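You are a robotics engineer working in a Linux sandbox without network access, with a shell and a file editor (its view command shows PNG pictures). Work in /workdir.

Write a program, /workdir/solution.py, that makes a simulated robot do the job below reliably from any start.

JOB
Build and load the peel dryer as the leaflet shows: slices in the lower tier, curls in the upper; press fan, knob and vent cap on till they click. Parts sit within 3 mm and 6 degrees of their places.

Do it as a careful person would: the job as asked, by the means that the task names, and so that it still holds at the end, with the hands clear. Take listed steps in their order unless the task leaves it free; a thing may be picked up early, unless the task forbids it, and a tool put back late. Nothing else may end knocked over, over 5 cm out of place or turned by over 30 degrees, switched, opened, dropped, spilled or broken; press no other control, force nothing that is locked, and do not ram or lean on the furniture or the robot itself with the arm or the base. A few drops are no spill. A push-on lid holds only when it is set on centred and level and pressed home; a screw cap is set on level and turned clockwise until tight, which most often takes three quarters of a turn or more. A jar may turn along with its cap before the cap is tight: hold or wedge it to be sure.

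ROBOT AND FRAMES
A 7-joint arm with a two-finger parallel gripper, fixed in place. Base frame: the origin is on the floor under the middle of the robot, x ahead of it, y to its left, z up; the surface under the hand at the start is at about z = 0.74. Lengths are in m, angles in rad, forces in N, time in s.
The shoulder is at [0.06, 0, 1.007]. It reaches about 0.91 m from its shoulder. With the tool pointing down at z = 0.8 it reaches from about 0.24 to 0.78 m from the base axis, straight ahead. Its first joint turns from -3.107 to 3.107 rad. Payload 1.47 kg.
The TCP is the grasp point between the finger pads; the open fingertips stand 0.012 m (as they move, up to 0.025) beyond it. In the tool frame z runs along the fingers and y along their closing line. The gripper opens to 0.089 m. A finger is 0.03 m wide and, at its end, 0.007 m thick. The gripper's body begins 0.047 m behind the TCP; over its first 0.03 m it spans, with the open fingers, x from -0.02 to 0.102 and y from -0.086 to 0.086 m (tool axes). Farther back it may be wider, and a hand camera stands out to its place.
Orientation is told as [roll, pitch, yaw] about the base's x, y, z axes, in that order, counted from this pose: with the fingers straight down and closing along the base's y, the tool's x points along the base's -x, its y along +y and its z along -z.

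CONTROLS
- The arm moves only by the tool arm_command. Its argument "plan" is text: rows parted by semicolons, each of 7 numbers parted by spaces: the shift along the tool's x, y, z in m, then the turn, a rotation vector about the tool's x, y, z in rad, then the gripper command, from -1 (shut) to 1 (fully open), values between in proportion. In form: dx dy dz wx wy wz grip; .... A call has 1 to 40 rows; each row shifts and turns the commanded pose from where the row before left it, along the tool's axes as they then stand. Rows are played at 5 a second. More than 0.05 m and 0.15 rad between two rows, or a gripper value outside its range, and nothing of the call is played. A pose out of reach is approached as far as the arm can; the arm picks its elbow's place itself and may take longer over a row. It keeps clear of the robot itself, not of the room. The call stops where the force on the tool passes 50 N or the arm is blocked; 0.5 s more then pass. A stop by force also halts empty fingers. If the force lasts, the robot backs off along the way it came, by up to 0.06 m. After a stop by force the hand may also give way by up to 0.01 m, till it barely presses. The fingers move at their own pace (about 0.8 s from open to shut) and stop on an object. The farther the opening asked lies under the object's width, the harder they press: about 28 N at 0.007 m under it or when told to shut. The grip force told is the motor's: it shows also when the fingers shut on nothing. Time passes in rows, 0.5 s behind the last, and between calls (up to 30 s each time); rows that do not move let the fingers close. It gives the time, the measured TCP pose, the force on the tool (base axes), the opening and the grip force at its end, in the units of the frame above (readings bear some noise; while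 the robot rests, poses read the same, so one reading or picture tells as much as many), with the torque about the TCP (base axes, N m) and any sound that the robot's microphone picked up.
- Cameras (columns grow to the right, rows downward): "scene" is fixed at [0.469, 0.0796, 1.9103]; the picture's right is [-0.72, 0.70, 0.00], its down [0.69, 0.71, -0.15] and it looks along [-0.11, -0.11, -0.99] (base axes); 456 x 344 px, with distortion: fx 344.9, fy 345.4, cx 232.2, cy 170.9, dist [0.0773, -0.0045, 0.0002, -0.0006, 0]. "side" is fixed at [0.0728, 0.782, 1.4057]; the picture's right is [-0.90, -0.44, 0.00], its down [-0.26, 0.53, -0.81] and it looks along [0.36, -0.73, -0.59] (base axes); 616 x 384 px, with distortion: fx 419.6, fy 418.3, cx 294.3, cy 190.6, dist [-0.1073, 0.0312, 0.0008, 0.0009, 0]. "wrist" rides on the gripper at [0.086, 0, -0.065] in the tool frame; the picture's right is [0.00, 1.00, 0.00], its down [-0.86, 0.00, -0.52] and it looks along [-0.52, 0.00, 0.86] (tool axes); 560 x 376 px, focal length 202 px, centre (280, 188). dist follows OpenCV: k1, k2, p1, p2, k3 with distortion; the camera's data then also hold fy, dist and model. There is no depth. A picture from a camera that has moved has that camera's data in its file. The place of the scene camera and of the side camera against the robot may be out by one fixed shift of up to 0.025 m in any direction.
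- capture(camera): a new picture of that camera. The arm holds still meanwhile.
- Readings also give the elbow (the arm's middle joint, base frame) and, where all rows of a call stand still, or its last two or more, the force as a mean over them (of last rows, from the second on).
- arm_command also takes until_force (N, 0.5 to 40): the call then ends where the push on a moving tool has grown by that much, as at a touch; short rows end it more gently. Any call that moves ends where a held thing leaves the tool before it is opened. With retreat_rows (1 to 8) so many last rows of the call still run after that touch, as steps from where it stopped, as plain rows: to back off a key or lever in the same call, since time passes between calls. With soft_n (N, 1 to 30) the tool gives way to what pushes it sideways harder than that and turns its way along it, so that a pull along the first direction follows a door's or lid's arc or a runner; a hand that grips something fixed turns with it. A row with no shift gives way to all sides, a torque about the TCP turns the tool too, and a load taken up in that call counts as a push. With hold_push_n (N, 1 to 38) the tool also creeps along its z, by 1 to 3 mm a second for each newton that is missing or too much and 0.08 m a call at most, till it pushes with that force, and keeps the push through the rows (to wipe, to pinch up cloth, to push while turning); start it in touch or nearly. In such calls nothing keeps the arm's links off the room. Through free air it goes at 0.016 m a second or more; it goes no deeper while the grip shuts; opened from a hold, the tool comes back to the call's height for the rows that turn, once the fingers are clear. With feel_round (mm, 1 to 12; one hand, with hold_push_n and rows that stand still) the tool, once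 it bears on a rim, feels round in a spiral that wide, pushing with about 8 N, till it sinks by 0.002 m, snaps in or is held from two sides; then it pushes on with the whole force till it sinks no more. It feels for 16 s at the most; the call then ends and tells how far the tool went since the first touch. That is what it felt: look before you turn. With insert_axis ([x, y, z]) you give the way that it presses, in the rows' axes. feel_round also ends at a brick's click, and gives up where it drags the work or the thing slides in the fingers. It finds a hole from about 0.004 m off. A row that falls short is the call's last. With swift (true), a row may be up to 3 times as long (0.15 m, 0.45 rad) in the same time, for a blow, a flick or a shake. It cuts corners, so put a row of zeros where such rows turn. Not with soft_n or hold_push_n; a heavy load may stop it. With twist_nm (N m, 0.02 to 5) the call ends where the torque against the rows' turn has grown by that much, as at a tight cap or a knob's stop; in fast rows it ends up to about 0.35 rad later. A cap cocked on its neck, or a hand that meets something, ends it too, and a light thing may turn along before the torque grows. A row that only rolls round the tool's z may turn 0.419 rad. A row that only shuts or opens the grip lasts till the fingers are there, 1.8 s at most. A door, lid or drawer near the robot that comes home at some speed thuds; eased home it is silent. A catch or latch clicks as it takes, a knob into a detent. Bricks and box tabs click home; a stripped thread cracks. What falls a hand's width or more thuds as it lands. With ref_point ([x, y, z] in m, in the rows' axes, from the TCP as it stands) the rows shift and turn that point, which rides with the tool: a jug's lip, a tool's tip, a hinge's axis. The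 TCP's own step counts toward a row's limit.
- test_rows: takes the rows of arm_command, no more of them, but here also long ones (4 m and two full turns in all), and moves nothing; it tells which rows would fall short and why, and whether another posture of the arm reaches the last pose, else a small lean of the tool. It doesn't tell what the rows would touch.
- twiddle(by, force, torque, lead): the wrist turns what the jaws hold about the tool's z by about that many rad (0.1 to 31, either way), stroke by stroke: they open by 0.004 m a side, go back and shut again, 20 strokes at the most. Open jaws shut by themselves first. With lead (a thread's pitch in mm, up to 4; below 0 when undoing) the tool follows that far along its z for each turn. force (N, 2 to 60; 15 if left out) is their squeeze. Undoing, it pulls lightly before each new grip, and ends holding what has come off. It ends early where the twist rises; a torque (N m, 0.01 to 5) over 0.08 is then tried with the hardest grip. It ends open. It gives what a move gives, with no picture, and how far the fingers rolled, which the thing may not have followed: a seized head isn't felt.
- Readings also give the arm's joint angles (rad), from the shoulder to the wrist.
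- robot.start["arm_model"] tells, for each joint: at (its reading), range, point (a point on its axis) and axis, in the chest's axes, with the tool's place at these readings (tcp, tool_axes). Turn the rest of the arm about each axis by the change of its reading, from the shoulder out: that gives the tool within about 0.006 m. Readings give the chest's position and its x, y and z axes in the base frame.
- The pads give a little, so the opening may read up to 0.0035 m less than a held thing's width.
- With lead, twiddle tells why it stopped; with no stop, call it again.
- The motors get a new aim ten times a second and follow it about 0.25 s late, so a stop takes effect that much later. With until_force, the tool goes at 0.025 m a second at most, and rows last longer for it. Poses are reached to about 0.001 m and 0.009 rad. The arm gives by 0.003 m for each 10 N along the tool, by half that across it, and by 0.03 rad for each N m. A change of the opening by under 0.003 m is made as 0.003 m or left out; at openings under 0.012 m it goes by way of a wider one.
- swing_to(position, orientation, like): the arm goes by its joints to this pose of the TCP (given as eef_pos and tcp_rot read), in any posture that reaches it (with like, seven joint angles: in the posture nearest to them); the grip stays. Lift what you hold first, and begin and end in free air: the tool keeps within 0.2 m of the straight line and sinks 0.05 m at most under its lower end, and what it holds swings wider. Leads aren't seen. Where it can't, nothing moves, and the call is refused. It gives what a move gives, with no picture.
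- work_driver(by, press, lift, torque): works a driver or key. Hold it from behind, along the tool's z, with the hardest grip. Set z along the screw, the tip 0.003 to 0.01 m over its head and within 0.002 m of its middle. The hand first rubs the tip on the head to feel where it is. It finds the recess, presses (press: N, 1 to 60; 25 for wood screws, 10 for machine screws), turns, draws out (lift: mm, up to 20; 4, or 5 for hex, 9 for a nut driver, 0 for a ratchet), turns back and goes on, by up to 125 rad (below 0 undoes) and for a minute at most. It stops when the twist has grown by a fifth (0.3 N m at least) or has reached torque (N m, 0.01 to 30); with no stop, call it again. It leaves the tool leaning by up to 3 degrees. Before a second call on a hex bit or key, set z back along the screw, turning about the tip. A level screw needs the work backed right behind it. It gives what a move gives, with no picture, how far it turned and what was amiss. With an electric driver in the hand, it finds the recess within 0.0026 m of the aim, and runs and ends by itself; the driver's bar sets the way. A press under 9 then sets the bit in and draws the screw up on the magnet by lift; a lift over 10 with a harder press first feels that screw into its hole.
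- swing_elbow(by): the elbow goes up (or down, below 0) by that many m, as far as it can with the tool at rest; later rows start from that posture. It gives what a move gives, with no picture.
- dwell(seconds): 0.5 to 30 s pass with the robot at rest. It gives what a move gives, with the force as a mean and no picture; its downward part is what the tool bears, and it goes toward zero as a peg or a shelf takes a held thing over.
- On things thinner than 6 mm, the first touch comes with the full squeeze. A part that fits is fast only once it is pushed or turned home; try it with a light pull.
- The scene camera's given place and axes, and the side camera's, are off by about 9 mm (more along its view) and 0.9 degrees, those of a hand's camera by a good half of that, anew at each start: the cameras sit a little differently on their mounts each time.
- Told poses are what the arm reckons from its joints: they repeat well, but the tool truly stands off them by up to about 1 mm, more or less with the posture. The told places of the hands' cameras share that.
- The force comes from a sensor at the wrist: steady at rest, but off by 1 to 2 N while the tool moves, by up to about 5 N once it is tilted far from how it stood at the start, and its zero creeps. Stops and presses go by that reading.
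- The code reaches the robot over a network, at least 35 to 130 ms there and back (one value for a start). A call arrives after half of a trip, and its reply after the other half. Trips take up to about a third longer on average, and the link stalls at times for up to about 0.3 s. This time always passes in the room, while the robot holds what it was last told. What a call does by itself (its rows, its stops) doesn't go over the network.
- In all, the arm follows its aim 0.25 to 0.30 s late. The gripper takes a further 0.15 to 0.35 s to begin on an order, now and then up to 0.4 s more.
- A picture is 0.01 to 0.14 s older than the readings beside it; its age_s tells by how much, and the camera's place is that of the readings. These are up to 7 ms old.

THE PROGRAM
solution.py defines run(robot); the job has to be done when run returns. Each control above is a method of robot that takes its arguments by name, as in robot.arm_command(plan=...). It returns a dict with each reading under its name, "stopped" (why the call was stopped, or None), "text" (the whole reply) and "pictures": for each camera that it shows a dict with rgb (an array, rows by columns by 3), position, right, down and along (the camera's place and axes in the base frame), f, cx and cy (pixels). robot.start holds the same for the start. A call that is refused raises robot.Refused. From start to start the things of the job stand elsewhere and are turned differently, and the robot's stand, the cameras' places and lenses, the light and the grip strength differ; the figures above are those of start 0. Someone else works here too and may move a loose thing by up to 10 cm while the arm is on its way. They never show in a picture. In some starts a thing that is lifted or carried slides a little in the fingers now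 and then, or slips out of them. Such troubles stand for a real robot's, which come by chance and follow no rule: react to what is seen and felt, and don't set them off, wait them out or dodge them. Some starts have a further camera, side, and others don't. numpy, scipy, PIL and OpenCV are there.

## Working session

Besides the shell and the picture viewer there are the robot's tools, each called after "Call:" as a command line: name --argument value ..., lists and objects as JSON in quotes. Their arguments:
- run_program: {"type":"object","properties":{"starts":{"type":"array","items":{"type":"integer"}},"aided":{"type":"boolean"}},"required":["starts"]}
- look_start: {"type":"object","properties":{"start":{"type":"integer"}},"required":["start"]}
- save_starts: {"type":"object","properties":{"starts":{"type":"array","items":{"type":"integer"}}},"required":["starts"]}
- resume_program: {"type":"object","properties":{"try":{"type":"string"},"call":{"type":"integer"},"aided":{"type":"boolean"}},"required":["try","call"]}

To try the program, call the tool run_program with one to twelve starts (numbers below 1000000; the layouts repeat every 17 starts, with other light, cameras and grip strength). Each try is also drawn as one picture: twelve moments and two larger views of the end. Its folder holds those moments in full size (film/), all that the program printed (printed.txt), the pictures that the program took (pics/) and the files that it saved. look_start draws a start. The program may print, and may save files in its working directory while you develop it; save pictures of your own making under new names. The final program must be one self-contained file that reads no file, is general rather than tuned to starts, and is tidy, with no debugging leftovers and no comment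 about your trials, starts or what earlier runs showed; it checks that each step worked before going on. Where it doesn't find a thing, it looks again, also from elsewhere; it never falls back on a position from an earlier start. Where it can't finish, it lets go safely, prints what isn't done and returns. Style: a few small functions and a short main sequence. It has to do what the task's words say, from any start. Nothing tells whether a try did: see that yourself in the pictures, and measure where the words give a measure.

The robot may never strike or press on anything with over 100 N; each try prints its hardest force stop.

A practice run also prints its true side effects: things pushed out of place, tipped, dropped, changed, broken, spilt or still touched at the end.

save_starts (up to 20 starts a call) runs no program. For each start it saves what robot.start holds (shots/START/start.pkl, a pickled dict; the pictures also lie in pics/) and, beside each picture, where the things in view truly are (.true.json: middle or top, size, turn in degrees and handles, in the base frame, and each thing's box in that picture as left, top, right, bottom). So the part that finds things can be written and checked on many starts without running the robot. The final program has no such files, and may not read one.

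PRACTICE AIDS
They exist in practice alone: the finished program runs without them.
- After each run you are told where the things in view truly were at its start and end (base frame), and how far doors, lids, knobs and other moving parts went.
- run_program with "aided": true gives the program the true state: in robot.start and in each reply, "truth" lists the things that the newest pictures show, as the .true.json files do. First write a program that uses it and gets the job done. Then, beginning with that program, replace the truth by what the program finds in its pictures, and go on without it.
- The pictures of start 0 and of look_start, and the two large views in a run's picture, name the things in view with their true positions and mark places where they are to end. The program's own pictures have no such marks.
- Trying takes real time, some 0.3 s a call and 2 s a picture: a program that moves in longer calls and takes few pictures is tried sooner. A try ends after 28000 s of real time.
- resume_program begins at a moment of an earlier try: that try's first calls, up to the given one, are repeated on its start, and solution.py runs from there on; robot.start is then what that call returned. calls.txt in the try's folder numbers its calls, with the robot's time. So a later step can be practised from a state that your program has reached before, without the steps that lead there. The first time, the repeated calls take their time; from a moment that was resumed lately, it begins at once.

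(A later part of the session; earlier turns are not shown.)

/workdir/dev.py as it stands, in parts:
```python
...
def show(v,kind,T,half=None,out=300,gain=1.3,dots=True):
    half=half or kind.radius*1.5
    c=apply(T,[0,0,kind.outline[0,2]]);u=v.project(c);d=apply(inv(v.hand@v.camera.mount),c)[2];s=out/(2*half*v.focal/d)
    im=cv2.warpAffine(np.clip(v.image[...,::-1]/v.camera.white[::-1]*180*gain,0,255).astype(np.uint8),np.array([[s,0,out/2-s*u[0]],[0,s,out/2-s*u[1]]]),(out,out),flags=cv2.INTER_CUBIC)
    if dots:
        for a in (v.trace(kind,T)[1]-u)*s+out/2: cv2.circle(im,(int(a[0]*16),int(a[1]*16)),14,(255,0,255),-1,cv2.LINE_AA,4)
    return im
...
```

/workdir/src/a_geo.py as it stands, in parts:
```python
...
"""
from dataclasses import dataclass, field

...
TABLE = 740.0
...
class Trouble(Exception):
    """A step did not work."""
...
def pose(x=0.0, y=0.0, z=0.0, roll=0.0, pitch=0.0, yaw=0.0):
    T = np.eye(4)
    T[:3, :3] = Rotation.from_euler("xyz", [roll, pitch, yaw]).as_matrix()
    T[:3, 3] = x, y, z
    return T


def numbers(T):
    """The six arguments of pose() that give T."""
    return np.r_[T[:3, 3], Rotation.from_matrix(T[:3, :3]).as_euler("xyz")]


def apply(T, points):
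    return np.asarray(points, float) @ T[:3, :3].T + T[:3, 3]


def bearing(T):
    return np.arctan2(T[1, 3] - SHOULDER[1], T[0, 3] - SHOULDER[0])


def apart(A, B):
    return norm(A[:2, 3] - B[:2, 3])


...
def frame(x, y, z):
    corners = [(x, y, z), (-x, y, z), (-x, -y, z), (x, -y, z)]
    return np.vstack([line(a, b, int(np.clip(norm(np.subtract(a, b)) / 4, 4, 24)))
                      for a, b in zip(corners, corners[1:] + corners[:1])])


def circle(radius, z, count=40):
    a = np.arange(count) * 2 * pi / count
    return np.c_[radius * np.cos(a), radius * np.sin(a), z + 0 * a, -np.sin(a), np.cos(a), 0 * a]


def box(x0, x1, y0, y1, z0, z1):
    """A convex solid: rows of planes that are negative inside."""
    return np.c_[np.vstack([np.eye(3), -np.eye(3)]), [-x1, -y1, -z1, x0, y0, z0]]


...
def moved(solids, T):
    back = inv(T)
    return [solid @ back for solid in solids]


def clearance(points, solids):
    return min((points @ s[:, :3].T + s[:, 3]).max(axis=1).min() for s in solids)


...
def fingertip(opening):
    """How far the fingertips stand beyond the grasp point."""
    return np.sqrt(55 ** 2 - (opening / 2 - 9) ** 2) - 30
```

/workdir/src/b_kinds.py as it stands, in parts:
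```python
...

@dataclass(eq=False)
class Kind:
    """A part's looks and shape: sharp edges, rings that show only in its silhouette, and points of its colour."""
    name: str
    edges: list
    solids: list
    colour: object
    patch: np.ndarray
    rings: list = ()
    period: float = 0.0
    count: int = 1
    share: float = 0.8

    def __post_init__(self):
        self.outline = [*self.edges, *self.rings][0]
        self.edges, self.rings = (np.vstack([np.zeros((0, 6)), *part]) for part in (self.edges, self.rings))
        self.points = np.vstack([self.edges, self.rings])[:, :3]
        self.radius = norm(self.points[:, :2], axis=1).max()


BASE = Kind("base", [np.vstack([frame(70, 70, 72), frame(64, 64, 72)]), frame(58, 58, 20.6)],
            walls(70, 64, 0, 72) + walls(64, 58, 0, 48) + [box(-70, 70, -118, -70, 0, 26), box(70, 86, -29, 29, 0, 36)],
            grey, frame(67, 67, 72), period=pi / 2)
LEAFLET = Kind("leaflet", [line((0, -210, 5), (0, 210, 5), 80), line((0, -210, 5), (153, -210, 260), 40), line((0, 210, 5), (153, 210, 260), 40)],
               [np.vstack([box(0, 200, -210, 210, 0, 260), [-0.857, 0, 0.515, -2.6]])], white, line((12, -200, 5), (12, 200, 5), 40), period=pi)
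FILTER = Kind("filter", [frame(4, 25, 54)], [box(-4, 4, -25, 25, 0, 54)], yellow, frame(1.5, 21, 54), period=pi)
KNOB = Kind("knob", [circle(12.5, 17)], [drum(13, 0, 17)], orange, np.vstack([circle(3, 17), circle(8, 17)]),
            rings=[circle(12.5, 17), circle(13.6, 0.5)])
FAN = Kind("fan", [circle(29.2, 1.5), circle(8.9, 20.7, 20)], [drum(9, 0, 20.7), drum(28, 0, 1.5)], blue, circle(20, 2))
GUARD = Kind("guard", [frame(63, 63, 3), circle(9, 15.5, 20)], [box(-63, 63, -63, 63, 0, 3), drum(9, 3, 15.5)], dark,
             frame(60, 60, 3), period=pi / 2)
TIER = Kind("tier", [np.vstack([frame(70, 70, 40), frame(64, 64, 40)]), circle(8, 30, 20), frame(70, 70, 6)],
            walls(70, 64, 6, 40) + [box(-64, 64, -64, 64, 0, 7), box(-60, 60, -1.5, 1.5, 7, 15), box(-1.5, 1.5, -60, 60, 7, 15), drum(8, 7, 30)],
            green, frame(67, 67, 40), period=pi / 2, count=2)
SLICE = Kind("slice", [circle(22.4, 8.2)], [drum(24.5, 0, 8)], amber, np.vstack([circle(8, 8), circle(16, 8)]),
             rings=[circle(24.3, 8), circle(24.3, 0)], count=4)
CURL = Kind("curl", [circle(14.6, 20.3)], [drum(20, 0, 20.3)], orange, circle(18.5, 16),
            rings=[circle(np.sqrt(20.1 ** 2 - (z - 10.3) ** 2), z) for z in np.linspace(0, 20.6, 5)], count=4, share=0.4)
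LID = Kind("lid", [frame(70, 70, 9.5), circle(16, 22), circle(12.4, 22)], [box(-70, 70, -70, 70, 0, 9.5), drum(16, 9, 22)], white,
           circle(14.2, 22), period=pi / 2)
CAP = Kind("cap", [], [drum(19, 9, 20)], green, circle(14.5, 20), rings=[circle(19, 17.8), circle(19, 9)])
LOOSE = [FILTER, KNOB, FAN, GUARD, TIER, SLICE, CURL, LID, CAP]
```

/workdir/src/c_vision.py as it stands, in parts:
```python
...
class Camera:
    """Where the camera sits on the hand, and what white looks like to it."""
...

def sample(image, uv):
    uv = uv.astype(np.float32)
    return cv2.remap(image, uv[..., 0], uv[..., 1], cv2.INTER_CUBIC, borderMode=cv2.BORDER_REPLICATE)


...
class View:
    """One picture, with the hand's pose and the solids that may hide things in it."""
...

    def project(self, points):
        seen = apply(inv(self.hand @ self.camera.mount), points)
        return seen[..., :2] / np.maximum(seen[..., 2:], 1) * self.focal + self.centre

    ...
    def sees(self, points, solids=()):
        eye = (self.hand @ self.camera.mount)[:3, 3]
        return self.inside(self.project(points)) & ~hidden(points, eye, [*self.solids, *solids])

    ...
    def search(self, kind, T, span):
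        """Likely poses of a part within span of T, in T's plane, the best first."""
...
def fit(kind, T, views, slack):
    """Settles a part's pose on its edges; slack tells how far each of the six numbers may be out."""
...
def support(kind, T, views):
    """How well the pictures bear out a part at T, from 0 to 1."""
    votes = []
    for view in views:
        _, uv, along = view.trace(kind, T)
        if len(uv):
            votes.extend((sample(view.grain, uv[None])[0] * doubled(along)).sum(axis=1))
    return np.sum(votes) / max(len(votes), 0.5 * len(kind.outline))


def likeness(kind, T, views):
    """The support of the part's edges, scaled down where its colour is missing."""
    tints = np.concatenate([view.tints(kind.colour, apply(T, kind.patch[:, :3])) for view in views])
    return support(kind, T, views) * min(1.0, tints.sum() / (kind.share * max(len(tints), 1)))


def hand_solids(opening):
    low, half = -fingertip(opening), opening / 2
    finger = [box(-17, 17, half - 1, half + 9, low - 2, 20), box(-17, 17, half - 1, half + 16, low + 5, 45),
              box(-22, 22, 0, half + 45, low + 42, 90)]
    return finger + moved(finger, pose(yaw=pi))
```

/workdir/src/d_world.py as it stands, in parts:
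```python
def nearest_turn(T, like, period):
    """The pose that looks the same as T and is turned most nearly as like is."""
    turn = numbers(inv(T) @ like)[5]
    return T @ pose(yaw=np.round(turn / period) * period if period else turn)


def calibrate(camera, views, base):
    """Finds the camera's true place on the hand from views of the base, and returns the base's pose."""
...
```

View /workdir/v/a.png

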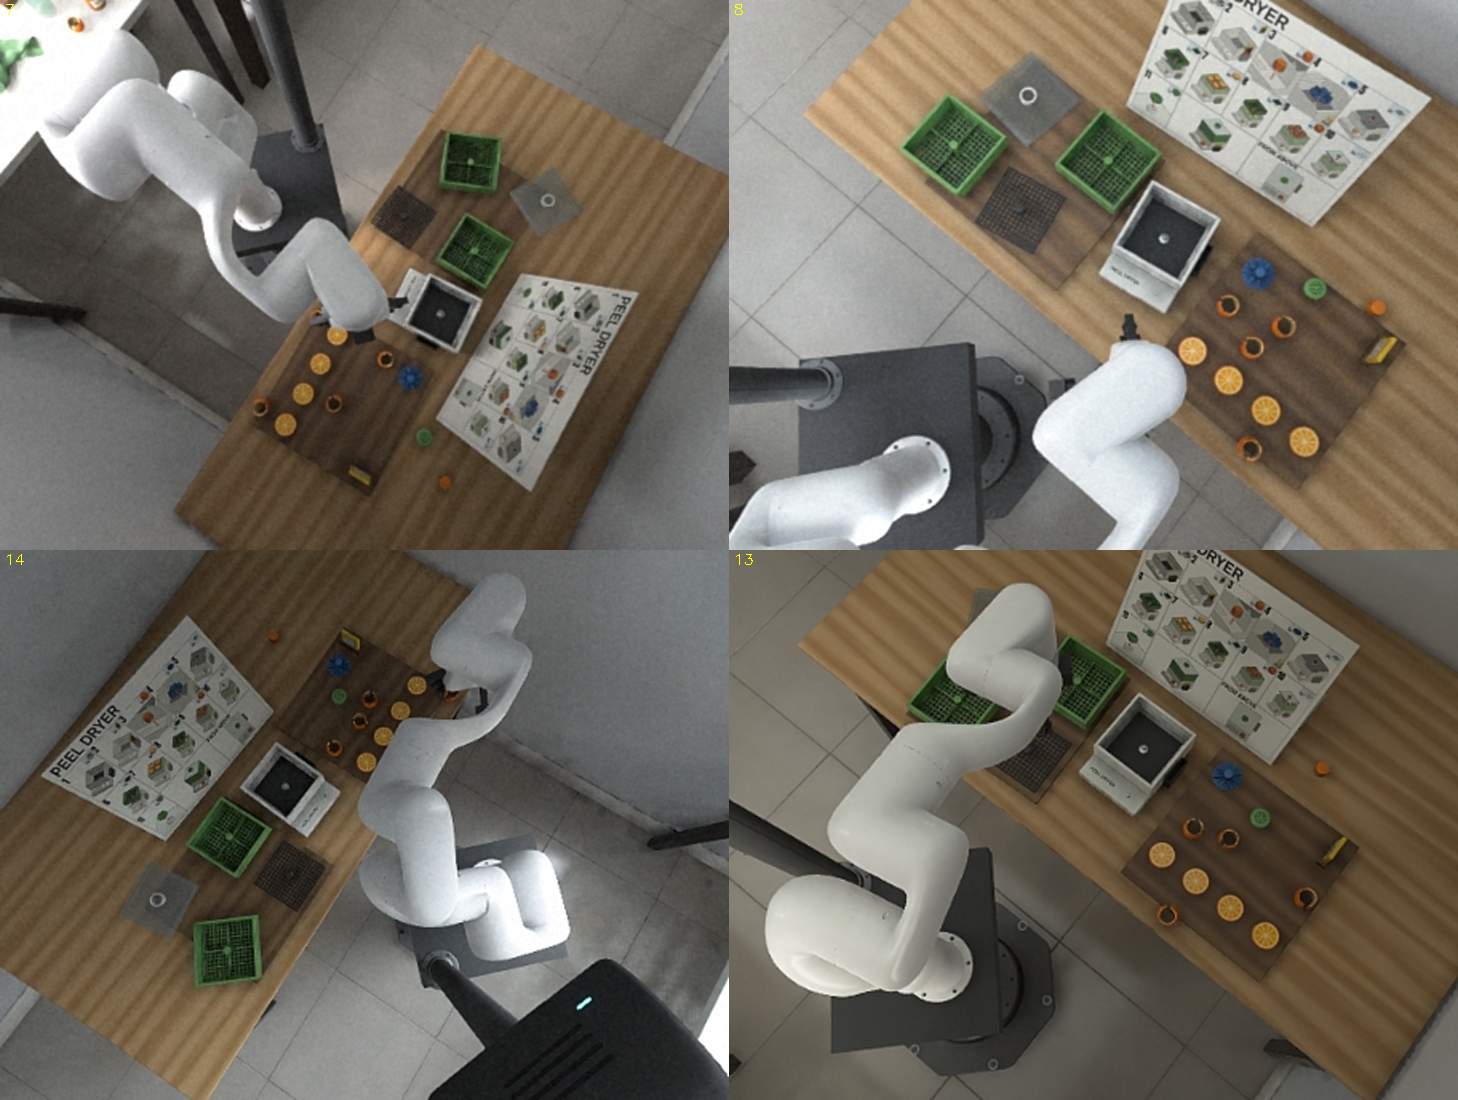

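```bash
cd /workdir
python - <<'E'
s=open('src/b_kinds.py').read()
s=s.replace("    share: float = 0.8\n","    share: float = 0.8\n    tilt: float = 0.003\n")
s=s.replace("grey, frame(67, 67, 72), period=pi / 2","grey, frame(67, 67, 72), period=pi / 2")
s=s.replace("frame(60, 60, 3), period=pi / 2","frame(60, 60, 3), period=pi / 2, tilt=0.03").replace("period=pi / 2, count=2","period=pi / 2, count=2, tilt=0.03").replace("circle(14.2, 22), period=pi / 2","circle(14.2, 22), period=pi / 2, tilt=0.03").replace("share=0.4","share=0.4, tilt=0.2")
s+='''

@dataclass
class Step:
    """How a part is gripped and where it goes.

    width: across the grip. tips: height of the fingertips on the part. seats: places in the base's frame.
    entry: how far above its seat the part first meets the dryer. fall: how far above its seat it is let go.
    offsets: shifts of the fingers across the part. soft: food. clicks: height of the top that is pressed.
    """
    kind: Kind
    width: float
    tips: float
    seats: list
    entry: float
    fall: float = 0.0
    offsets: tuple = (0,)
    soft: bool = False
    clicks: float = 0.0


def quarters(z):
    return [pose(x, y, z) for x in (31, -31) for y in (31, -31)]


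STEPS = [Step(FILTER, 8, 45, [pose(78, 0, 4)], 32, fall=25),
         Step(KNOB, 27, 5, [pose(38, -97, 27.5)], 8.5, clicks=17),
         Step(FAN, 18, 12, [pose(z=25)], 9, clicks=21),
         Step(GUARD, 18, 5, [pose(z=48)], 24),
         Step(TIER, 16, 17.5, [pose(z=66)], 6),
         Step(SLICE, 49, 2.5, quarters(73), 8, fall=7, offsets=(11, -11), soft=True),
         Step(TIER, 16, 17.5, [pose(z=100)], 6),
         Step(CURL, 39.5, 6.5, quarters(107), 8, fall=3, offsets=(7, -7), soft=True),
         Step(LID, 32, 12, [pose(z=134)], 6),
         Step(CAP, 38, 11, [pose(z=148)], 8, clicks=20)]
'''
open('src/b_kinds.py','w').write(s)

s=open('src/c_vision.py').read()
s=s.replace("max(len(votes), 0.5 * len(kind.outline))","(len(votes) + 0.1 * len(kind.outline))")
s=s.replace('''    def project(self''','''    def behind(self, solids):
        view = copy(self)
        view.solids = self.solids + solids
        return view

    def project(self''')
i=s.index('def hand_solids')
s=s[:i]+'''def settle(kind, T, views, heights=(0,)):
    """The best fit near T, tried from several heights along the line of sight and, if the part can rock, tilts."""
    ray = (views[0].hand @ views[0].camera.mount)[:3, 3] - T[:3, 3]
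    starts = [pose(*ray * height / ray[2]) @ T for height in heights]
    if kind.tilt > 0.1:
        level = pose(*apply(T, [0, 0, 10]), yaw=numbers(T)[5])
        starts += [level @ pose(roll=0.4 * np.cos(a), pitch=0.4 * np.sin(a)) @ pose(z=-10) for a in np.arange(6) * pi / 3]
    fits = [fit(kind, start, views, [6, 6, 6 if len(views) > 1 else 1, kind.tilt, kind.tilt, 0.1 * bool(kind.period)]) for start in starts]
    return max((Thing(kind, T, likeness(kind, T, views)) for T in fits), key=lambda thing: thing.score)
'''
s=s.replace('''def sample(''','''@dataclass(eq=False)
class Thing:
    kind: Kind
    pose: np.ndarray
    score: float = 1.0

    def solids(self):
        return moved(self.kind.solids, self.pose)


def sample(''',1)
open('src/c_vision.py','w').write(s)

s=open('src/a_geo.py').read()
s=s.replace("from dataclasses import dataclass, field","from copy import copy\nfrom dataclasses import dataclass\nfrom itertools import product")
s=s.replace('''def apart(''','''def angle(A, B):
    return Rotation.from_matrix(A[:3, :3].T @ B[:3, :3]).magnitude()


def apart(''')
s=s.replace('''    return min((points @ s[:, :3].T + s[:, 3]).max(axis=1).min() for s in solids)''','''    return min((s[:, :3] @ points.T + s[:, 3:]).max(axis=0).min() for s in solids)''')
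s+='''

def hand_solids(opening):
    """What the fingers hide from the camera."""
    low, half = -fingertip(opening), opening / 2
    finger = [box(-17, 17, half - 1, half + 9, low - 2, 20), box(-17, 17, half - 1, half + 16, low + 5, 45),
              box(-22, 22, 0, half + 45, low + 42, 90)]
    return finger + moved(finger, pose(yaw=pi))


def shell(x0, x1, y0, y1, z0, z1, pitch):
    """Points on the faces of a box."""
    axes = [np.linspace(a, b, int((b - a) / pitch) + 2) for a, b in ((x0, x1), (y0, y1), (z0, z1))]
    points = np.array(list(product(*axes)))
    return points[((points == [x0, y0, z0]) | (points == [x1, y1, z1])).any(axis=1)]


def hand_points(opening):
    """Points on the fingers, the gripper's body and the wrist."""
    low, half = -fingertip(opening), opening / 2
    finger = np.vstack([shell(-15, 15, half, half + 7, low, low + 7, 3.5), shell(-15, 15, half, half + 13.3, low + 7, low + 38, 6),
                        shell(-19, 19, half + 8, half + 42, low + 38, 50, 12)])
    return np.vstack([finger, finger * [1, -1, 1], shell(-102, 20, -86, 86, 47, 77, 22), shell(-55, 55, -55, 55, 77, 280, 50)])
'''
open('src/a_geo.py','w').write(s)
E
cat > src/e_arm.py <<'E'


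# ---------------------------------------------------------------- moving

class Arm:
    """The robot's controls in terms of hand poses, with a model of its joints."""
    TOOL = np.array([-1.0, 1.0, -1.0])

    def __init__(self, robot):
        self.robot, self.asked, self.sounds = robot, 89.0, ""
        self.model = {name: np.array(value, float) for name, value in robot.start["arm_model"].items()}
        self.read(robot.start)
        self.aim = self.hand

    def read(self, reply):
        self.hand = pose(*np.multiply(reply["eef_pos"], 1000), *reply["tcp_rot"])
        self.opening, self.squeeze = reply["opening"] * 1000, reply["grasp_force"]
        self.joints, self.stopped = np.array(reply["joint angles"]), reply.get("stopped")
        self.sounds += str(reply.get("heard") or "")

    def forward(self, joints):
        """The hand's pose at these joint angles, and its Jacobian."""
        R, shift, axes, points = np.eye(3), np.array(self.robot.start["chest position"]), [], []
        for axis, point, turn in zip(self.model["axis"], self.model["point"], joints - self.model["at"]):
            axes.append(R @ axis)
            points.append(R @ point + shift)
            R = R @ cv2.Rodrigues(axis * turn)[0]
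            shift = points[-1] - R @ point
        T, tcp = np.eye(4), R @ self.model["tcp"] + shift
        T[:3, :3], T[:3, 3] = R @ self.model["tool_axes"].T * self.TOOL, tcp * 1000
        return T, np.c_[np.cross(axes, tcp - points), axes].T

    def joints_for(self, T):
        """Joint angles, elbow up and well within their ranges, that reach T; None if there are none."""
        joints = np.array([bearing(T), 0.3, 0, 2.0, 0, 0.9, (bearing(T) - np.arctan2(-T[0, 1], T[1, 1])) % (2 * pi) - pi])
        for _ in range(15):
            at, J = self.forward(joints)
            miss = np.r_[(T - at)[:3, 3] / 1000, cv2.Rodrigues(T[:3, :3] @ at[:3, :3].T)[0][:, 0]]
            if np.abs(miss).max() < 1e-4:
                low, high = self.model["range"].T
                return joints if (joints > low + 0.2).all() and (joints < high - 0.2).all() and joints[1] > -0.6 and joints[3] > 0.68 else None
            J[:, 2] = 0
            step = np.linalg.solve(J.T @ J + 1e-4 * np.eye(7), J.T @ miss)
            joints = joints + step * min(1, 0.5 / np.abs(step).max())
        return None

    def reaches(self, *poses):
        return all(self.joints_for(T) is not None for T in poses)

    def swing(self, T):
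        try:
            self.read(self.robot.swing_to(position=(T[:3, 3] / 1000).tolist(), orientation=numbers(T)[3:].tolist(),
                                          like=self.joints_for(T).tolist()))
        except self.robot.Refused as refusal:
            raise Trouble("the arm cannot swing there") from refusal
        self.aim = self.hand if self.stopped else T
        if self.stopped:
            raise Trouble(f"a swing was stopped: {self.stopped}")

    def play(self, rows, **options):
        grip = self.asked / 44.5 - 1
        self.read(self.robot.arm_command(plan="; ".join(" ".join(f"{x:.6f}" for x in (*row, grip)) for row in rows), **options))

    def move(self, T, pace=12, **options):
        """Goes straight to T, pace mm a row. Returns whether it got there unhindered."""
        change = inv(self.aim) @ T
        shift, turn = change[:3, 3], Rotation.from_matrix(change[:3, :3]).as_rotvec()
        count = int(np.clip(np.ceil(max(norm(shift) / pace, norm(turn) / 0.05)), 1, 40))
        self.play([np.r_[Rotation.from_rotvec(-turn * k / count).apply(shift) / 1000, turn] * np.tile(self.TOOL, 2) / count
                   for k in range(count)], **options)
        self.aim = self.hand if self.stopped else pose(*0.25 * (self.hand - T)[:3, 3]) @ T
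        return not self.stopped

    def grip(self, opening):
        self.asked = float(np.clip(opening, 0, 89))
        self.play(np.zeros((3, 6)))

    def push(self, force):
        self.play(np.zeros((12, 6)), hold_push_n=force)
        self.aim = self.hand
E
cat > src/f_bench.py <<'E'


# ---------------------------------------------------------------- the bench

SURE = 0.45


class Bench:
    """What is known of the bench: the dryer so far, the loose things, and what the hand holds."""
    def __init__(self, robot):
        self.arm, self.camera = Arm(robot), Camera()
        self.base, self.built, self.loose, self.leaflet = None, [], [], []
        self.held, self.origin, self.rounds = None, None, 0

    def dryer(self, but=None):
        return moved([solid for thing in self.built if thing is not but for solid in thing.solids()], self.base) if self.built else []

    def obstacles(self, but=None):
        return self.dryer() + self.leaflet + [solid for thing in self.loose if thing is not but for solid in thing.solids()]

    def look(self):
        picture = self.arm.robot.capture(camera="wrist")["pictures"]["wrist"]
        near = hand_solids(self.arm.opening) + (self.held.solids() if self.held else [])
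        return View(self.camera, picture, self.arm.hand, moved(near, self.arm.hand) + self.leaflet)

    def travel(self, target):
        """Swings to the target by the lowest route that keeps clear of everything known."""
        arm, points = self.arm, hand_points(self.arm.opening)
        if self.held:
            points = np.vstack([points, apply(self.held.pose, self.held.kind.bounds)])
        solids = self.obstacles() + [box(-2000, 2000, -2000, 2000, 0, TABLE + 8)]

        def raised(T, height):
            options = (pose(-back * np.cos(bearing(T)), -back * np.sin(bearing(T)), max(height - T[2, 3], 0)) @ T
                       for back in (0, 40, -40, 80, -80, 120, -120, 180, 240))
            return [option for option in options if arm.reaches(option)][:1]

        def room(route):
            joints = [arm.joints] + [arm.joints_for(T) for T in route]
            return min(clearance(apply(arm.forward(q)[0], points), solids)
                       for a, b in zip(joints, joints[1:]) for q in np.linspace(a, b, int(np.abs(b - a).max() / 0.08) + 6)[1:])

        if not arm.reaches(target):
            raise Trouble("out of reach")
        wanted, best = min(20, 0.7 * min(clearance(apply(T, points), solids) for T in (arm.hand, target))), None
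        for height in (0, TABLE + 150, TABLE + 220, TABLE + 290, TABLE + 360):
            route = [via for T in (arm.hand, target) if T[2, 3] < height for via in raised(T, height)] + [target]
            best = max(best or (-np.inf,), (room(route), route), key=lambda option: option[0])
            if best[0] >= wanted:
                break
        if best[0] < min(wanted, 3):
            raise Trouble("no clear way")
        for T in best[1]:
            arm.swing(T)

    def look_from(self, poses):
        views = []
        for T in poses:
            try:
                self.travel(T)
                views.append(self.look())
            except Trouble:
                continue
        return views

    def overviews(self, azimuth):
        """Pictures of the whole bench, from other spots in each round."""
        shift, self.rounds = (0, 9, -9)[self.rounds % 3], self.rounds + 1
        spots = [(-32, 440, 0), (-26, 620, 35), (0, 540, 35), (26, 620, 35), (32, 440, 0)]
        return self.look_from(pose(yaw=azimuth + radians(turn + shift)) @ pose(reach, 0, TABLE + 320 + abs(3 * shift), pitch=radians(lean), yaw=pi)
                              for turn, reach, lean in spots)

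    def refresh(self, views, span):
        """Brings the list of loose things up to date with what these pictures show."""
        views, found = [view.behind(self.dryer()) for view in views], []
        for thing in self.loose:
            showing = [view for view in views if view.sees(apply(thing.pose, thing.kind.outline[:, :3])).mean() > 0.8]
            found.append(settle(thing.kind, thing.pose, showing) if showing else thing)
        for view, kind in product(views, LOOSE):
            for T in view.search(kind, pose(*apply(view.hand, [-50, 0, 0])[:2], TABLE + 8), span):
                known = any(thing.kind is kind and thing.score > 0.7 and apart(thing.pose, T) < 12 for thing in found)
                if not known and apart(T, self.base) > 70 and likeness(kind, T, [view]) > 0.15:
                    found.append(settle(kind, T, [view] + [other for other in views if other is not view], (0, -8, 7)))
        self.loose = []
        for thing in sorted(found, key=lambda thing: -thing.score):
            if thing.score > SURE and all(apart(thing.pose, other.pose) > min(thing.kind.radius, other.kind.radius) for other in self.loose):
                self.loose.append(thing)

    def survey(self):
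        views = self.overviews(np.arctan2(self.base[1, 3], self.base[0, 3]))
        self.refresh(views, 400)

    def begin(self):
        """Finds the base, calibrates the camera on it, and finds the leaflet and the parts."""
        start = np.arctan2(self.arm.hand[1, 3], self.arm.hand[0, 3])
        for turn in (0, 0.7, -0.7, 1.4, -1.4):
            first = self.look_from([pose(yaw=start + turn) @ pose(430, 0, TABLE + 390, pitch=radians(15), yaw=pi)])
            found = [settle(BASE, T, first) for view in first for T in view.search(BASE, pose(*view.hand[:2, 3], TABLE), 520)]
            base = max(found, key=lambda thing: thing.score, default=None)
            if base and base.score > 0.65:
                break
        else:
            raise Trouble("the base was not found")
        x, y, _, _, _, yaw = numbers(base.pose)
        far = self.overviews(np.arctan2(y, x))
        self.find_leaflet(far, pose(x, y, TABLE, yaw=bearing(base.pose)))
        near = self.look_from(pose(x, y, TABLE + height, yaw=bearing(base.pose) + radians(turn)) @ pose(25)
                              for turn, height in ((45, 260), (135, 190), (225, 260), (315, 190)))
        self.base = calibrate(self.camera, near + first + far[::2], pose(x, y, TABLE, yaw=yaw))
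        self.built = [Thing(BASE, np.eye(4))]
        self.refresh([view.behind(self.leaflet) for view in first + far], 400)

    def find_leaflet(self, views, near):
        fits = [fit(LEAFLET, T, views, [20, 20, 2, 0.005, 0.02, 0.1]) for view in views for T in view.search(LEAFLET, near, 450)[:2]]
        best = max(fits, key=lambda T: likeness(LEAFLET, T, views), default=None)
        if best is not None and likeness(LEAFLET, best, views) > 0.6:
            self.leaflet = moved(LEAFLET.solids, best)

    def track(self, views):
        """Measures anew where the dryer stands, by its topmost frame."""
        top = [thing for thing in self.built if thing.kind in (BASE, TIER, LID)][-1]
        kind, was = top.kind, self.base @ top.pose
        views = [view.behind(self.dryer(but=top)) for view in views]
        T = fit(kind, was, views, [5, 5, 1, 0.002, 0.002, 0.05])
        if likeness(kind, T, views) < 0.6:
            fits = [T] + [fit(kind, nearest_turn(start, was, kind.period), views, [5, 5, 1, 0.002, 0.002, 0.05])
                          for view in views for start in view.search(kind, was, 120)]
            T = max(fits, key=lambda T: likeness(kind, T, views))
        if likeness(kind, T, views) < SURE:
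            raise Trouble("the dryer is not clearly seen")
        self.base = T @ inv(top.pose)

    def watch_held(self, views):
        """Measures how the held part sits in the fingers; a slide is believed only where it shows plainly."""
        kind, was = self.held.kind, self.held.pose
        views = [view.in_hand(hand_solids(self.arm.opening)) for view in views]
        turn = 0.1 * bool(kind.period)
        kept = fit(kind, was, views, [2, 2, 0.3, min(kind.tilt, 0.03), min(kind.tilt, 0.03), turn])
        slid = max((fit(kind, pose(z=-drop) @ was, views, [4, 4, 4, 0.03, 0.1, turn]) for drop in (0, 3, 6, 9)),
                   key=lambda T: likeness(kind, T, views))
        T = slid if likeness(kind, slid, views) > likeness(kind, kept, views) + 0.06 else kept
        self.held = Thing(kind, T, likeness(kind, T, views))
        if self.held.score < 0.3:
            raise Trouble(f"the {kind.name} is not seen in the fingers")
E
cat > src/g_job.py <<'E'


# ---------------------------------------------------------------- planning

SPINS = np.arange(24) * pi / 12
HOVER = 14


def grip_pose(step, spin, lean, offset, rise):
    """The hand's pose on a part, with the fingers' low corner at the wanted height."""
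    corner = np.copysign(min(15 * np.cos(lean), 1.5 / np.tan(abs(lean) + 1e-6)), lean)
    return (pose(yaw=spin) @ pose(corner + offset, 0, step.tips + rise, pitch=lean)
            @ pose(-np.copysign(15, lean), 0, fingertip(step.width)))


def spread(step, taking):
    """The opening with which the fingers come to a part or leave it."""
    return step.width + ((10 if step.soft else 16) if taking else (4.5 if step.soft else 9))


def top_view(kind, hand):
    return hand @ pose(50, 0, 200 if kind.radius > 50 else 150)


def seat_view(hand):
    return pose(z=80) @ hand @ pose(30)


def crowding(points, poses, solids):
    """A cost that grows as the hand comes near to things."""
    room = min(clearance(apply(T, points), solids) for T in poses)
    return np.inf if room < 0.2 else 6 / min(room, 12) - 0.5


def awkwardness(hand):
    """A cost for leaning the hand and for turning its camera toward the robot."""
    return 6 * np.arccos(min(hand[2, 2], 1)) + 0.3 * (1 + np.cos(numbers(hand)[5] - bearing(hand)))


def cheapest(options, extra):
    """Of (cost, choice) pairs, the one that is cheapest with the extra cost added."""
    best = (np.inf, None)
    for cost, choice in sorted(options, key=lambda option: option[0]):
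        if cost >= best[0]:
            break
        best = min(best, (cost + extra(choice, best[0] - cost), choice), key=lambda option: option[0])
    return best


def plan_seat(bench, step, held, seats):
    """The cost, and the seat turned as it suits the hand, for a part that sits in the hand at held."""
    points, solids = hand_points(spread(step, False)), bench.obstacles()

    def hand(seat):
        return bench.base @ seat @ pose(z=step.fall) @ inv(held)

    def extra(seat, limit):
        T = hand(seat)
        cost = crowding(points, [T, pose(z=15) @ T, T @ pose(z=25)], solids)
        return cost if cost < limit and bench.arm.reaches(T, seat_view(T)) else np.inf

    turns = np.arange(0, 2 * pi - 0.01, step.kind.period) if step.kind.period else SPINS
    return cheapest([(awkwardness(hand(seat @ pose(yaw=turn))), seat @ pose(yaw=turn)) for seat in seats for turn in turns], extra)


def plan_grip(bench, step, part, seats, steady):
    """The hand's pose on the part that serves best both to take it and to seat it."""
    level = part.pose[2, 2] > 0.99
    floor = box(-2000, 2000, -2000, 2000, 0, min(part.pose[2, 3] - 8, TABLE) if level else TABLE + 8)
    points, solids, seating = hand_points(spread(step, True)), bench.obstacles(but=part) + [floor], {}

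    def extra(choice, limit):
        T = part.pose @ grip_pose(step, *choice)
        if not bench.arm.reaches(T, pose(z=90) @ T, top_view(step.kind, T)):
            return np.inf
        cost = crowding(points, [T, T @ pose(z=20), T @ pose(z=45), pose(z=50) @ T, top_view(step.kind, T)], solids)
        shape = (choice[0] * bool(step.kind.period), *choice[1:])
        if cost < limit and shape not in seating:
            seating[shape] = plan_seat(bench, step, inv(grip_pose(step, *shape)), seats)[0]
        return cost + seating.get(shape, np.inf)

    def cost(choice):
        T = part.pose @ grip_pose(step, *choice)
        return awkwardness(T) + 0.5 * choice[3] + steady * angle(T, bench.arm.hand)

    spins = (pi / 2, -pi / 2) if step.kind is FILTER else SPINS
    leans = radians([0, 10, 20, 30, 37, 44, 50, -10, -20, -30])
    choice = cheapest([(cost(choice), choice) for choice in product(spins, leans, step.offsets, (0, 2))], extra)[1]
    if choice is None:
        raise Trouble(f"there is no way to grip the {step.kind.name}")
    return grip_pose(step, *choice)


# ---------------------------------------------------------------- the work

def find(bench, step, seats):
    """Goes to look down on a part of the step's kind. Returns the part and the picture."""
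    for _ in range(6):
        parts = [thing for thing in bench.loose if thing.kind is step.kind]
        if not parts:
            bench.survey()
            continue
        part = min(parts, key=lambda thing: (thing.score < 0.6, apart(thing.pose, bench.base)))
        bench.travel(top_view(step.kind, part.pose @ plan_grip(bench, step, part, seats, 0)))
        view = bench.look()
        bench.refresh([view], 150)
        for thing in bench.loose:
            if thing.kind is step.kind and apart(thing.pose, part.pose) < 15:
                return thing, view
    raise Trouble(f"no {step.kind.name} was found")


def close(arm, step):
    """Shuts the fingers on the part: firmly, or on food just enough to hold it."""
    if not step.soft:
        arm.grip(step.width - 8)
        return abs(arm.opening - step.width) < 4
    for under in (2, 3, 4, 5):
        arm.grip(step.width - under)
        if arm.squeeze > 2:
            return True
        arm.grip(step.width + 4)
    return False


def take(bench, step, seats):
    arm = bench.arm
    part, top = find(bench, step, seats)
    arm.grip(spread(step, True))
    bench.travel(part.pose @ plan_grip(bench, step, part, seats, 1) @ pose(z=45))
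    views = [view.behind(bench.dryer()) for view in (top, bench.look())]
    part.pose = settle(step.kind, part.pose, views, (0, -4, 4)).pose
    if likeness(step.kind, part.pose, views[1:]) < 0.4:
        raise Trouble(f"the {step.kind.name} has moved")
    hand = part.pose @ plan_grip(bench, step, part, seats, 3)
    bench.travel(hand @ pose(z=35))
    if not arm.move(hand, 2.5, until_force=5):
        arm.move(arm.hand @ pose(z=1.5))
        if norm((arm.hand - hand)[:3, 3]) > 6:
            raise Trouble(f"the fingers met something on the way to the {step.kind.name}")
    if not close(arm, step):
        raise Trouble(f"the fingers missed the {step.kind.name}")
    bench.loose.remove(part)
    bench.held, bench.origin = Thing(step.kind, inv(arm.hand) @ part.pose), part.pose
    if not (arm.move(pose(z=25) @ arm.aim, 5) and arm.move(pose(z=max(TABLE + 60 - part.pose[2, 3], 35)) @ arm.aim)):
        raise Trouble(f"the {step.kind.name} did not lift")


def let_go(bench, step):
    arm = bench.arm
    arm.grip(max(spread(step, False), arm.opening + 4))
    bench.held = None
    arm.move(arm.aim @ pose(z=25), 5)
    arm.move(pose(z=40) @ arm.aim)


def nudges():
    """Sideways shifts to try in turn where a part does not go in."""
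    yield from (pose(), pose())
    for k in range(1, 15):
        yield pose(*0.6 * np.sqrt(k) * np.array([np.cos(2.4 * k), np.sin(2.4 * k)]))


def seat_part(bench, step, seats):
    """Carries the held part to a seat, sets it in and lets go."""
    arm = bench.arm

    def hand(height, nudge=pose()):
        return bench.base @ seat @ nudge @ pose(z=height) @ inv(bench.held.pose)

    for _ in range(3):
        seat, was = plan_seat(bench, step, bench.held.pose, seats)[1], bench.base
        if seat is None:
            raise Trouble(f"the {step.kind.name} cannot be seated as it is held")
        bench.travel(seat_view(hand(step.fall)))
        above = bench.look()
        bench.watch_held([above])
        bench.track([above])
        if apart(was, bench.base) < 10:
            break
    for nudge in nudges():
        arm.move(hand(step.entry + HOVER), 5, until_force=4)
        near = bench.look()
        bench.watch_held([near])
        bench.track([above, near])
        arm.move(hand(step.entry + 3, nudge), 2, until_force=3)
        arm.move(hand(step.fall or -4, nudge), 0.6, until_force=3)
        if step.kind.radius > 50:
            bench.watch_held([bench.look()])
        sunk = apply(inv(bench.base @ seat) @ arm.hand @ bench.held.pose, step.kind.bounds)[:, 2] - step.kind.bounds[:, 2]
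        if sunk.max() < step.fall + (3.5 if step.clicks else 2.5):
            return let_go(bench, step)
        arm.move(pose(z=step.entry + 4 - sunk.min()) @ arm.aim, 4)
    raise Trouble(f"the {step.kind.name} does not go in")


def inspect(bench, step):
    """Looks the dryer over. Returns the step's parts that sit right; those that do not count as loose again."""
    kind, middle = step.kind, np.mean(step.seats, axis=0)
    spot = pose(*(bench.base @ middle)[:3, 3], yaw=bearing(bench.base) + pi)
    views = bench.look_from([spot @ pose(50, 0, 150, pitch=0.2), spot @ pose(-35, 0, 120, pitch=0.2)])
    if kind not in (TIER, LID):
        bench.track(views)
    views, found = [view.behind(bench.dryer()) for view in views], []
    starts = [bench.base @ seat for seat in step.seats] + [T for view in views[:1] for T in view.search(kind, bench.base @ middle, 75)]
    for thing in sorted((settle(kind, T, views, (0, 4, 8)) for T in starts), key=lambda thing: -thing.score):
        if thing.score > SURE and all(apart(thing.pose, other.pose) > kind.radius for other in found):
            found.append(thing)
    bench.loose = [thing for thing in bench.loose if thing.kind is not kind or apart(thing.pose, bench.base @ middle) > 75]
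    right = []
    for thing in found:
        seat = min(step.seats, key=lambda seat: apart(bench.base @ seat, thing.pose))
        error = inv(bench.base @ seat) @ thing.pose
        sunk = apply(error, kind.bounds)[:, 2] - kind.bounds[:, 2]
        if apart(error, pose()) < (2.2 if step.soft else 5) and np.abs(sunk).max() < 4:
            right.append(Thing(kind, seat))
        else:
            bench.loose.append(thing)
    return right


def press_home(bench, step):
    """Presses on the part's top with shut fingers, harder by stages, until it clicks."""
    arm, top = bench.arm, bench.base @ step.seats[0] @ pose(z=step.clicks + fingertip(0))
    points, solids = hand_points(0), bench.obstacles()
    hand = cheapest([(awkwardness(top @ pose(yaw=spin)), top @ pose(yaw=spin)) for spin in SPINS],
                    lambda T, _: crowding(points, [T], solids) if arm.reaches(T, T @ pose(z=60)) else np.inf)[1]
    if hand is None:
        raise Trouble(f"the {step.kind.name} cannot be reached to press it")
    arm.grip(0)
    bench.travel(hand @ pose(z=60))
    arm.move(hand @ pose(z=6), 5, until_force=5)
    arm.move(hand @ pose(z=-4), 0.8, until_force=4)
    for force in (12, 20, 26, 31, 36):
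        if "snap" not in arm.sounds:
            arm.push(force)
    arm.move(hand @ pose(z=60), 6)
    arm.grip(60)


def recover(bench, step):
    """Sets down what the hand holds where it came from, and takes the hand clear."""
    arm = bench.arm
    if bench.held and arm.opening > arm.asked + (0.5 if step.soft else 2):
        back = bench.origin @ inv(bench.held.pose)
        arm.move(pose(z=40) @ arm.aim)
        bench.travel(pose(z=70) @ back)
        arm.move(pose(z=12) @ back, 5, until_force=4)
        arm.move(pose(z=-5) @ back, 0.8, until_force=2)
        bench.loose.append(Thing(step.kind, arm.hand @ bench.held.pose))
    elif bench.held:
        bench.loose.append(Thing(step.kind, bench.origin))
    let_go(bench, step)


def carry_out(bench, step):
    """Does one step of the leaflet, trying again until it is seen to be done."""
    right, bench.arm.sounds = [], ""
    for _ in range(len(step.seats) + 6):
        seats = [seat for seat in step.seats if not any(thing.pose is seat for thing in right)]
        built, bench.built = bench.built, bench.built + right
        try:
            if seats:
                take(bench, step, seats)
                seat_part(bench, step, seats)
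            if step.clicks and "snap" not in bench.arm.sounds and (not seats or inspect(bench, step)):
                press_home(bench, step)
        except Trouble as trouble:
            print(f"Trying again: {trouble}.")
            recover(bench, step)
        bench.built = built
        right = inspect(bench, step)
        if len(right) == len(step.seats) and (not step.clicks or "snap" in bench.arm.sounds):
            bench.built += right
            return
    raise Trouble(f"the {step.kind.name} could not be fitted")


def run(robot):
    bench, left = Bench(robot), list(STEPS)
    try:
        bench.begin()
        while left:
            carry_out(bench, left[0])
            left.pop(0)
        print("The dryer is built and loaded.")
    except Trouble as trouble:
        print(f"Stopped: {trouble}. Not done: {', '.join(step.kind.name for step in left)}.")
E
python - <<'E'
s=open('/workdir/src/c_vision.py').read()
s=s.replace('''    def project(self''','''    def in_hand(self, solids):
        view = copy(self)
        view.hand, view.solids = np.eye(4), solids
        return view

    def project(self''')
open('/workdir/src/c_vision.py','w').write(s)
s=open('/workdir/src/b_kinds.py').read()
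s=s.replace('''        self.points = np.vstack([self.edges, self.rings])[:, :3]
        self.radius = norm(self.points[:, :2], axis=1).max()
''','''        points = np.vstack([self.edges, self.rings])[:, :3]
        self.radius, self.bounds = norm(points[:, :2], axis=1).max(), np.vstack([points[::3], points[::3] * [1, 1, 0]])
''')
open('/workdir/src/b_kinds.py','w').write(s)
E
cat > debug.py <<'E'


# ---- development only
import pickle, time, traceback
LOG, TRUE = [], {}
np.set_printoptions(suppress=True, linewidth=250)
def _n(T): return (numbers(T) * [1, 1, 1, 57.3, 57.3, 57.3]).round(1).tolist()
_out = open('log.txt', 'w')
def say(*a): print(*a, file=_out, flush=True)
def _wrap(owner, name, after=None, before=None):
    get = (lambda: owner[name]) if isinstance(owner, dict) else (lambda: getattr(owner, name))
    f = get()
    def g(*a, **k):
        state = before(*a, **k) if before else None
        try: r = f(*a, **k)
        except Trouble as t:
            say('   !!', name, t); raise
        if after: after(r, state, *a, **k)
        return r
    owner.__setitem__(name, g) if isinstance(owner, dict) else setattr(owner, name, g)
CALLS = [0]
def _read(r, s, arm, reply):
    arm.last = reply; CALLS[0] += 1
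    if reply.get('heard') or reply.get('stopped'): say('      heard', reply.get('heard'), 'stopped', reply.get('stopped'), reply['force'], reply.get('torque'))
_wrap(Arm, 'read', _read)
def _look(v, s, b):
    CALLS[0] += 1
    v.index = len(LOG)
    LOG.append(dict(rgb=(v.image * 255).round().astype(np.uint8), f=v.focal, cx=v.centre[0], cy=v.centre[1], hand=v.hand, opening=b.arm.opening, solids=v.solids,
                    base=b.base, held=b.held and (b.held.kind.name, b.held.pose), built=[(t.kind.name, t.pose) for t in b.built],
                    loose=[(t.kind.name, t.pose, t.score) for t in b.loose], mount=b.camera.mount, white=b.camera.white, leaflet=b.leaflet))
    say('    pic', v.index, 'call', CALLS[0] - 1, 't', b.arm.last['time'], _n(v.hand))
_wrap(Bench, 'look', _look)
_wrap(Bench, 'travel')
_wrap(Bench, 'refresh', lambda r, s, b, v, span: say('    loose', [(t.kind.name, *t.pose[:3, 3].round().astype(int).tolist(), round(np.degrees(np.arccos(min(1, t.pose[2, 2])))), round(float(t.score), 2)) for t in b.loose if span > 200 or not any(t is o for o in s)]), lambda b, v, span: list(b.loose))
_wrap(Bench, 'begin', lambda r, s, b: say('BEGIN base', _n(b.base), 'mount', _n(inv(Camera().mount) @ b.camera.mount), 'leaflet', len(b.leaflet)))
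def _track(r, s, b, views):
    top = [t for t in b.built if t.kind in (BASE, TIER, LID)][-1]
    say('    track', top.kind.name, _n(inv(s @ top.pose) @ b.base @ top.pose), round(likeness(top.kind, b.base @ top.pose, [v.behind(b.dryer(but=top)) for v in views]), 2))
_wrap(Bench, 'track', _track, lambda b, v: b.base)
_wrap(Bench, 'watch_held', lambda r, s, b, *v: say('    held', _n(b.held.pose @ inv(s))[3:], (b.held.pose - s)[:3, 3].round(1).tolist(), round(b.held.score, 2), 'open', round(b.arm.opening, 1), b.arm.squeeze), lambda b, *v: b.held.pose)
_wrap(Arm, 'move', lambda r, s, arm, T, *a, **k: k and say('      move', a, k, r, 'left', (T - arm.hand)[:3, 3].round(1).tolist(), 'F', arm.last['force']))
_wrap(Arm, 'grip', lambda r, s, arm, o: say('      grip', round(o, 1), '->', round(arm.opening, 1), arm.squeeze))
_wrap(Arm, 'push', lambda r, s, arm, f: say('      push', f, arm.hand[:3, 3].round(1), arm.last['force']))
_wrap(globals(), 'plan_grip', lambda r, s, b, step, part, *a: say('    grip plan', _n(r), 'part', _n(part.pose), 'cpu', round(time.process_time() - s, 1)), lambda *a: time.process_time())
_wrap(globals(), 'carry_out', None, lambda b, step: say('STEP', step.kind.name))
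for _name in ('take', 'seat_part', 'press_home', 'recover', 'let_go'):
    _wrap(globals(), _name, None, lambda *a, _name=_name: say('  ' + _name, 'call', CALLS[0] - 1))
_wrap(globals(), 'inspect', lambda r, s, b, step: say('  inspect', len(r), 'right'))
_run = run
def run(robot):
    t = time.time()
    try: _run(robot)
    except Exception:
        say(traceback.format_exc()); print(traceback.format_exc()[-600:])
    finally:
        pickle.dump(LOG, open('log.pkl', 'wb')); print('real', round(time.time() - t), 'cpu', round(time.process_time()), 'pics', len(LOG))
E
cat > build.sh <<'E'
cd /workdir; cat src/[a-z]_*.py > solution.py; [ "$1" = final ] || cat debug.py >> solution.py; python -c "import ast;ast.parse(open('solution.py').read())"
E
sh build.sh; wc solution.py
```

```text
 1020  6052 48136 solution.py
```

Call:
run_program --starts '[0]'

```text
start 0: the program ran to its end; ended at 414 s after 247 calls; force stops 0; side effects: none; picture: runs/013_start0/film.png
truly, at the start (base frame, m): peel dryer base middle [0.44, -0.029, 0.776], turned -88.0 degrees; air filter middle [0.568, -0.431, 0.775], turned -90.0 degrees; fan guard middle [0.351, 0.175, 0.756], turned -94.0 degrees; drying tier middle [0.362, 0.344, 0.768], turned -94.0 degrees; mandarin slice middle [0.363, -0.186, 0.759], turned -90.0 degrees; mandarin slice middle [0.363, -0.266, 0.759], turned -90.0 degrees; mandarin slice middle [0.363, -0.346, 0.759], turned -90.0 degrees; mandarin slice middle [0.363, -0.426, 0.759], turned -90.0 degrees; drying tier middle [0.521, 0.164, 0.768], turned -94.0 degrees; peel curl middle [0.425, -0.196, 0.759], turned -1.0 degrees; peel curl middle [0.296, -0.288, 0.759], turned 116.0 degrees; peel curl middle [0.497, -0.335, 0.759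], turned -44.0 degrees; peel curl middle [0.432, -0.415, 0.759], turned -52.0 degrees; dryer lid middle [0.53, 0.376, 0.759], turned 8.0 degrees; fan middle [0.676, -0.332, 0.75], turned 19.0 degrees; vent cap middle [0.736, -0.41, 0.75], turned 69.0 degrees
truly, at the end (base frame, m): peel dryer base middle [0.44, -0.029, 0.776], turned -88.0 degrees; air filter middle [0.566, -0.4, 0.76], turned 90.0 degrees; fan guard middle [0.351, 0.175, 0.756], turned -94.0 degrees; drying tier middle [0.362, 0.344, 0.768], turned -94.0 degrees; mandarin slice middle [0.363, -0.186, 0.759], turned -90.0 degrees; mandarin slice middle [0.363, -0.266, 0.759], turned -90.0 degrees; mandarin slice middle [0.363, -0.346, 0.759], turned -90.0 degrees; mandarin slice middle [0.363, -0.426, 0.759], turned -90.0 degrees; drying tier middle [0.521, 0.164, 0.768], turned -94.0 degrees; peel curl middle [0.425, -0.196, 0.759], turned -1.0 degrees; peel curl middle [0.296, -0.288, 0.759], turned 116.0 degrees; peel curl middle [0.497, -0.335, 0.759], turned -44.0 degrees; peel curl middle [0.432, -0.415, 0.759], turned -52.0 degrees; dryer lid middle [0.53, 0.376, 0.759], turned 8.0 degrees; fan middle [0.676, -0.332, 0.75], turned 19.0 degrees; vent cap middle [0.736, -0.41, 0.75], turned 69.0 degrees
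Trying again: the filter is not seen in the fingers.
Trying again: the fingers missed the filter.
Trying again: the filter is not seen in the fingers.
Trying again: the fingers missed the filter.
Trying again: the filter does not go in.
Trying again: the filter is not seen in the fingers.
Trying again: the filter is not seen in the fingers.
Stopped: the filter could not be fitted. Not done: filter, knob, fan, guard, tier, slice, tier, curl, lid, cap.
real 327 cpu 73 pics 60
```

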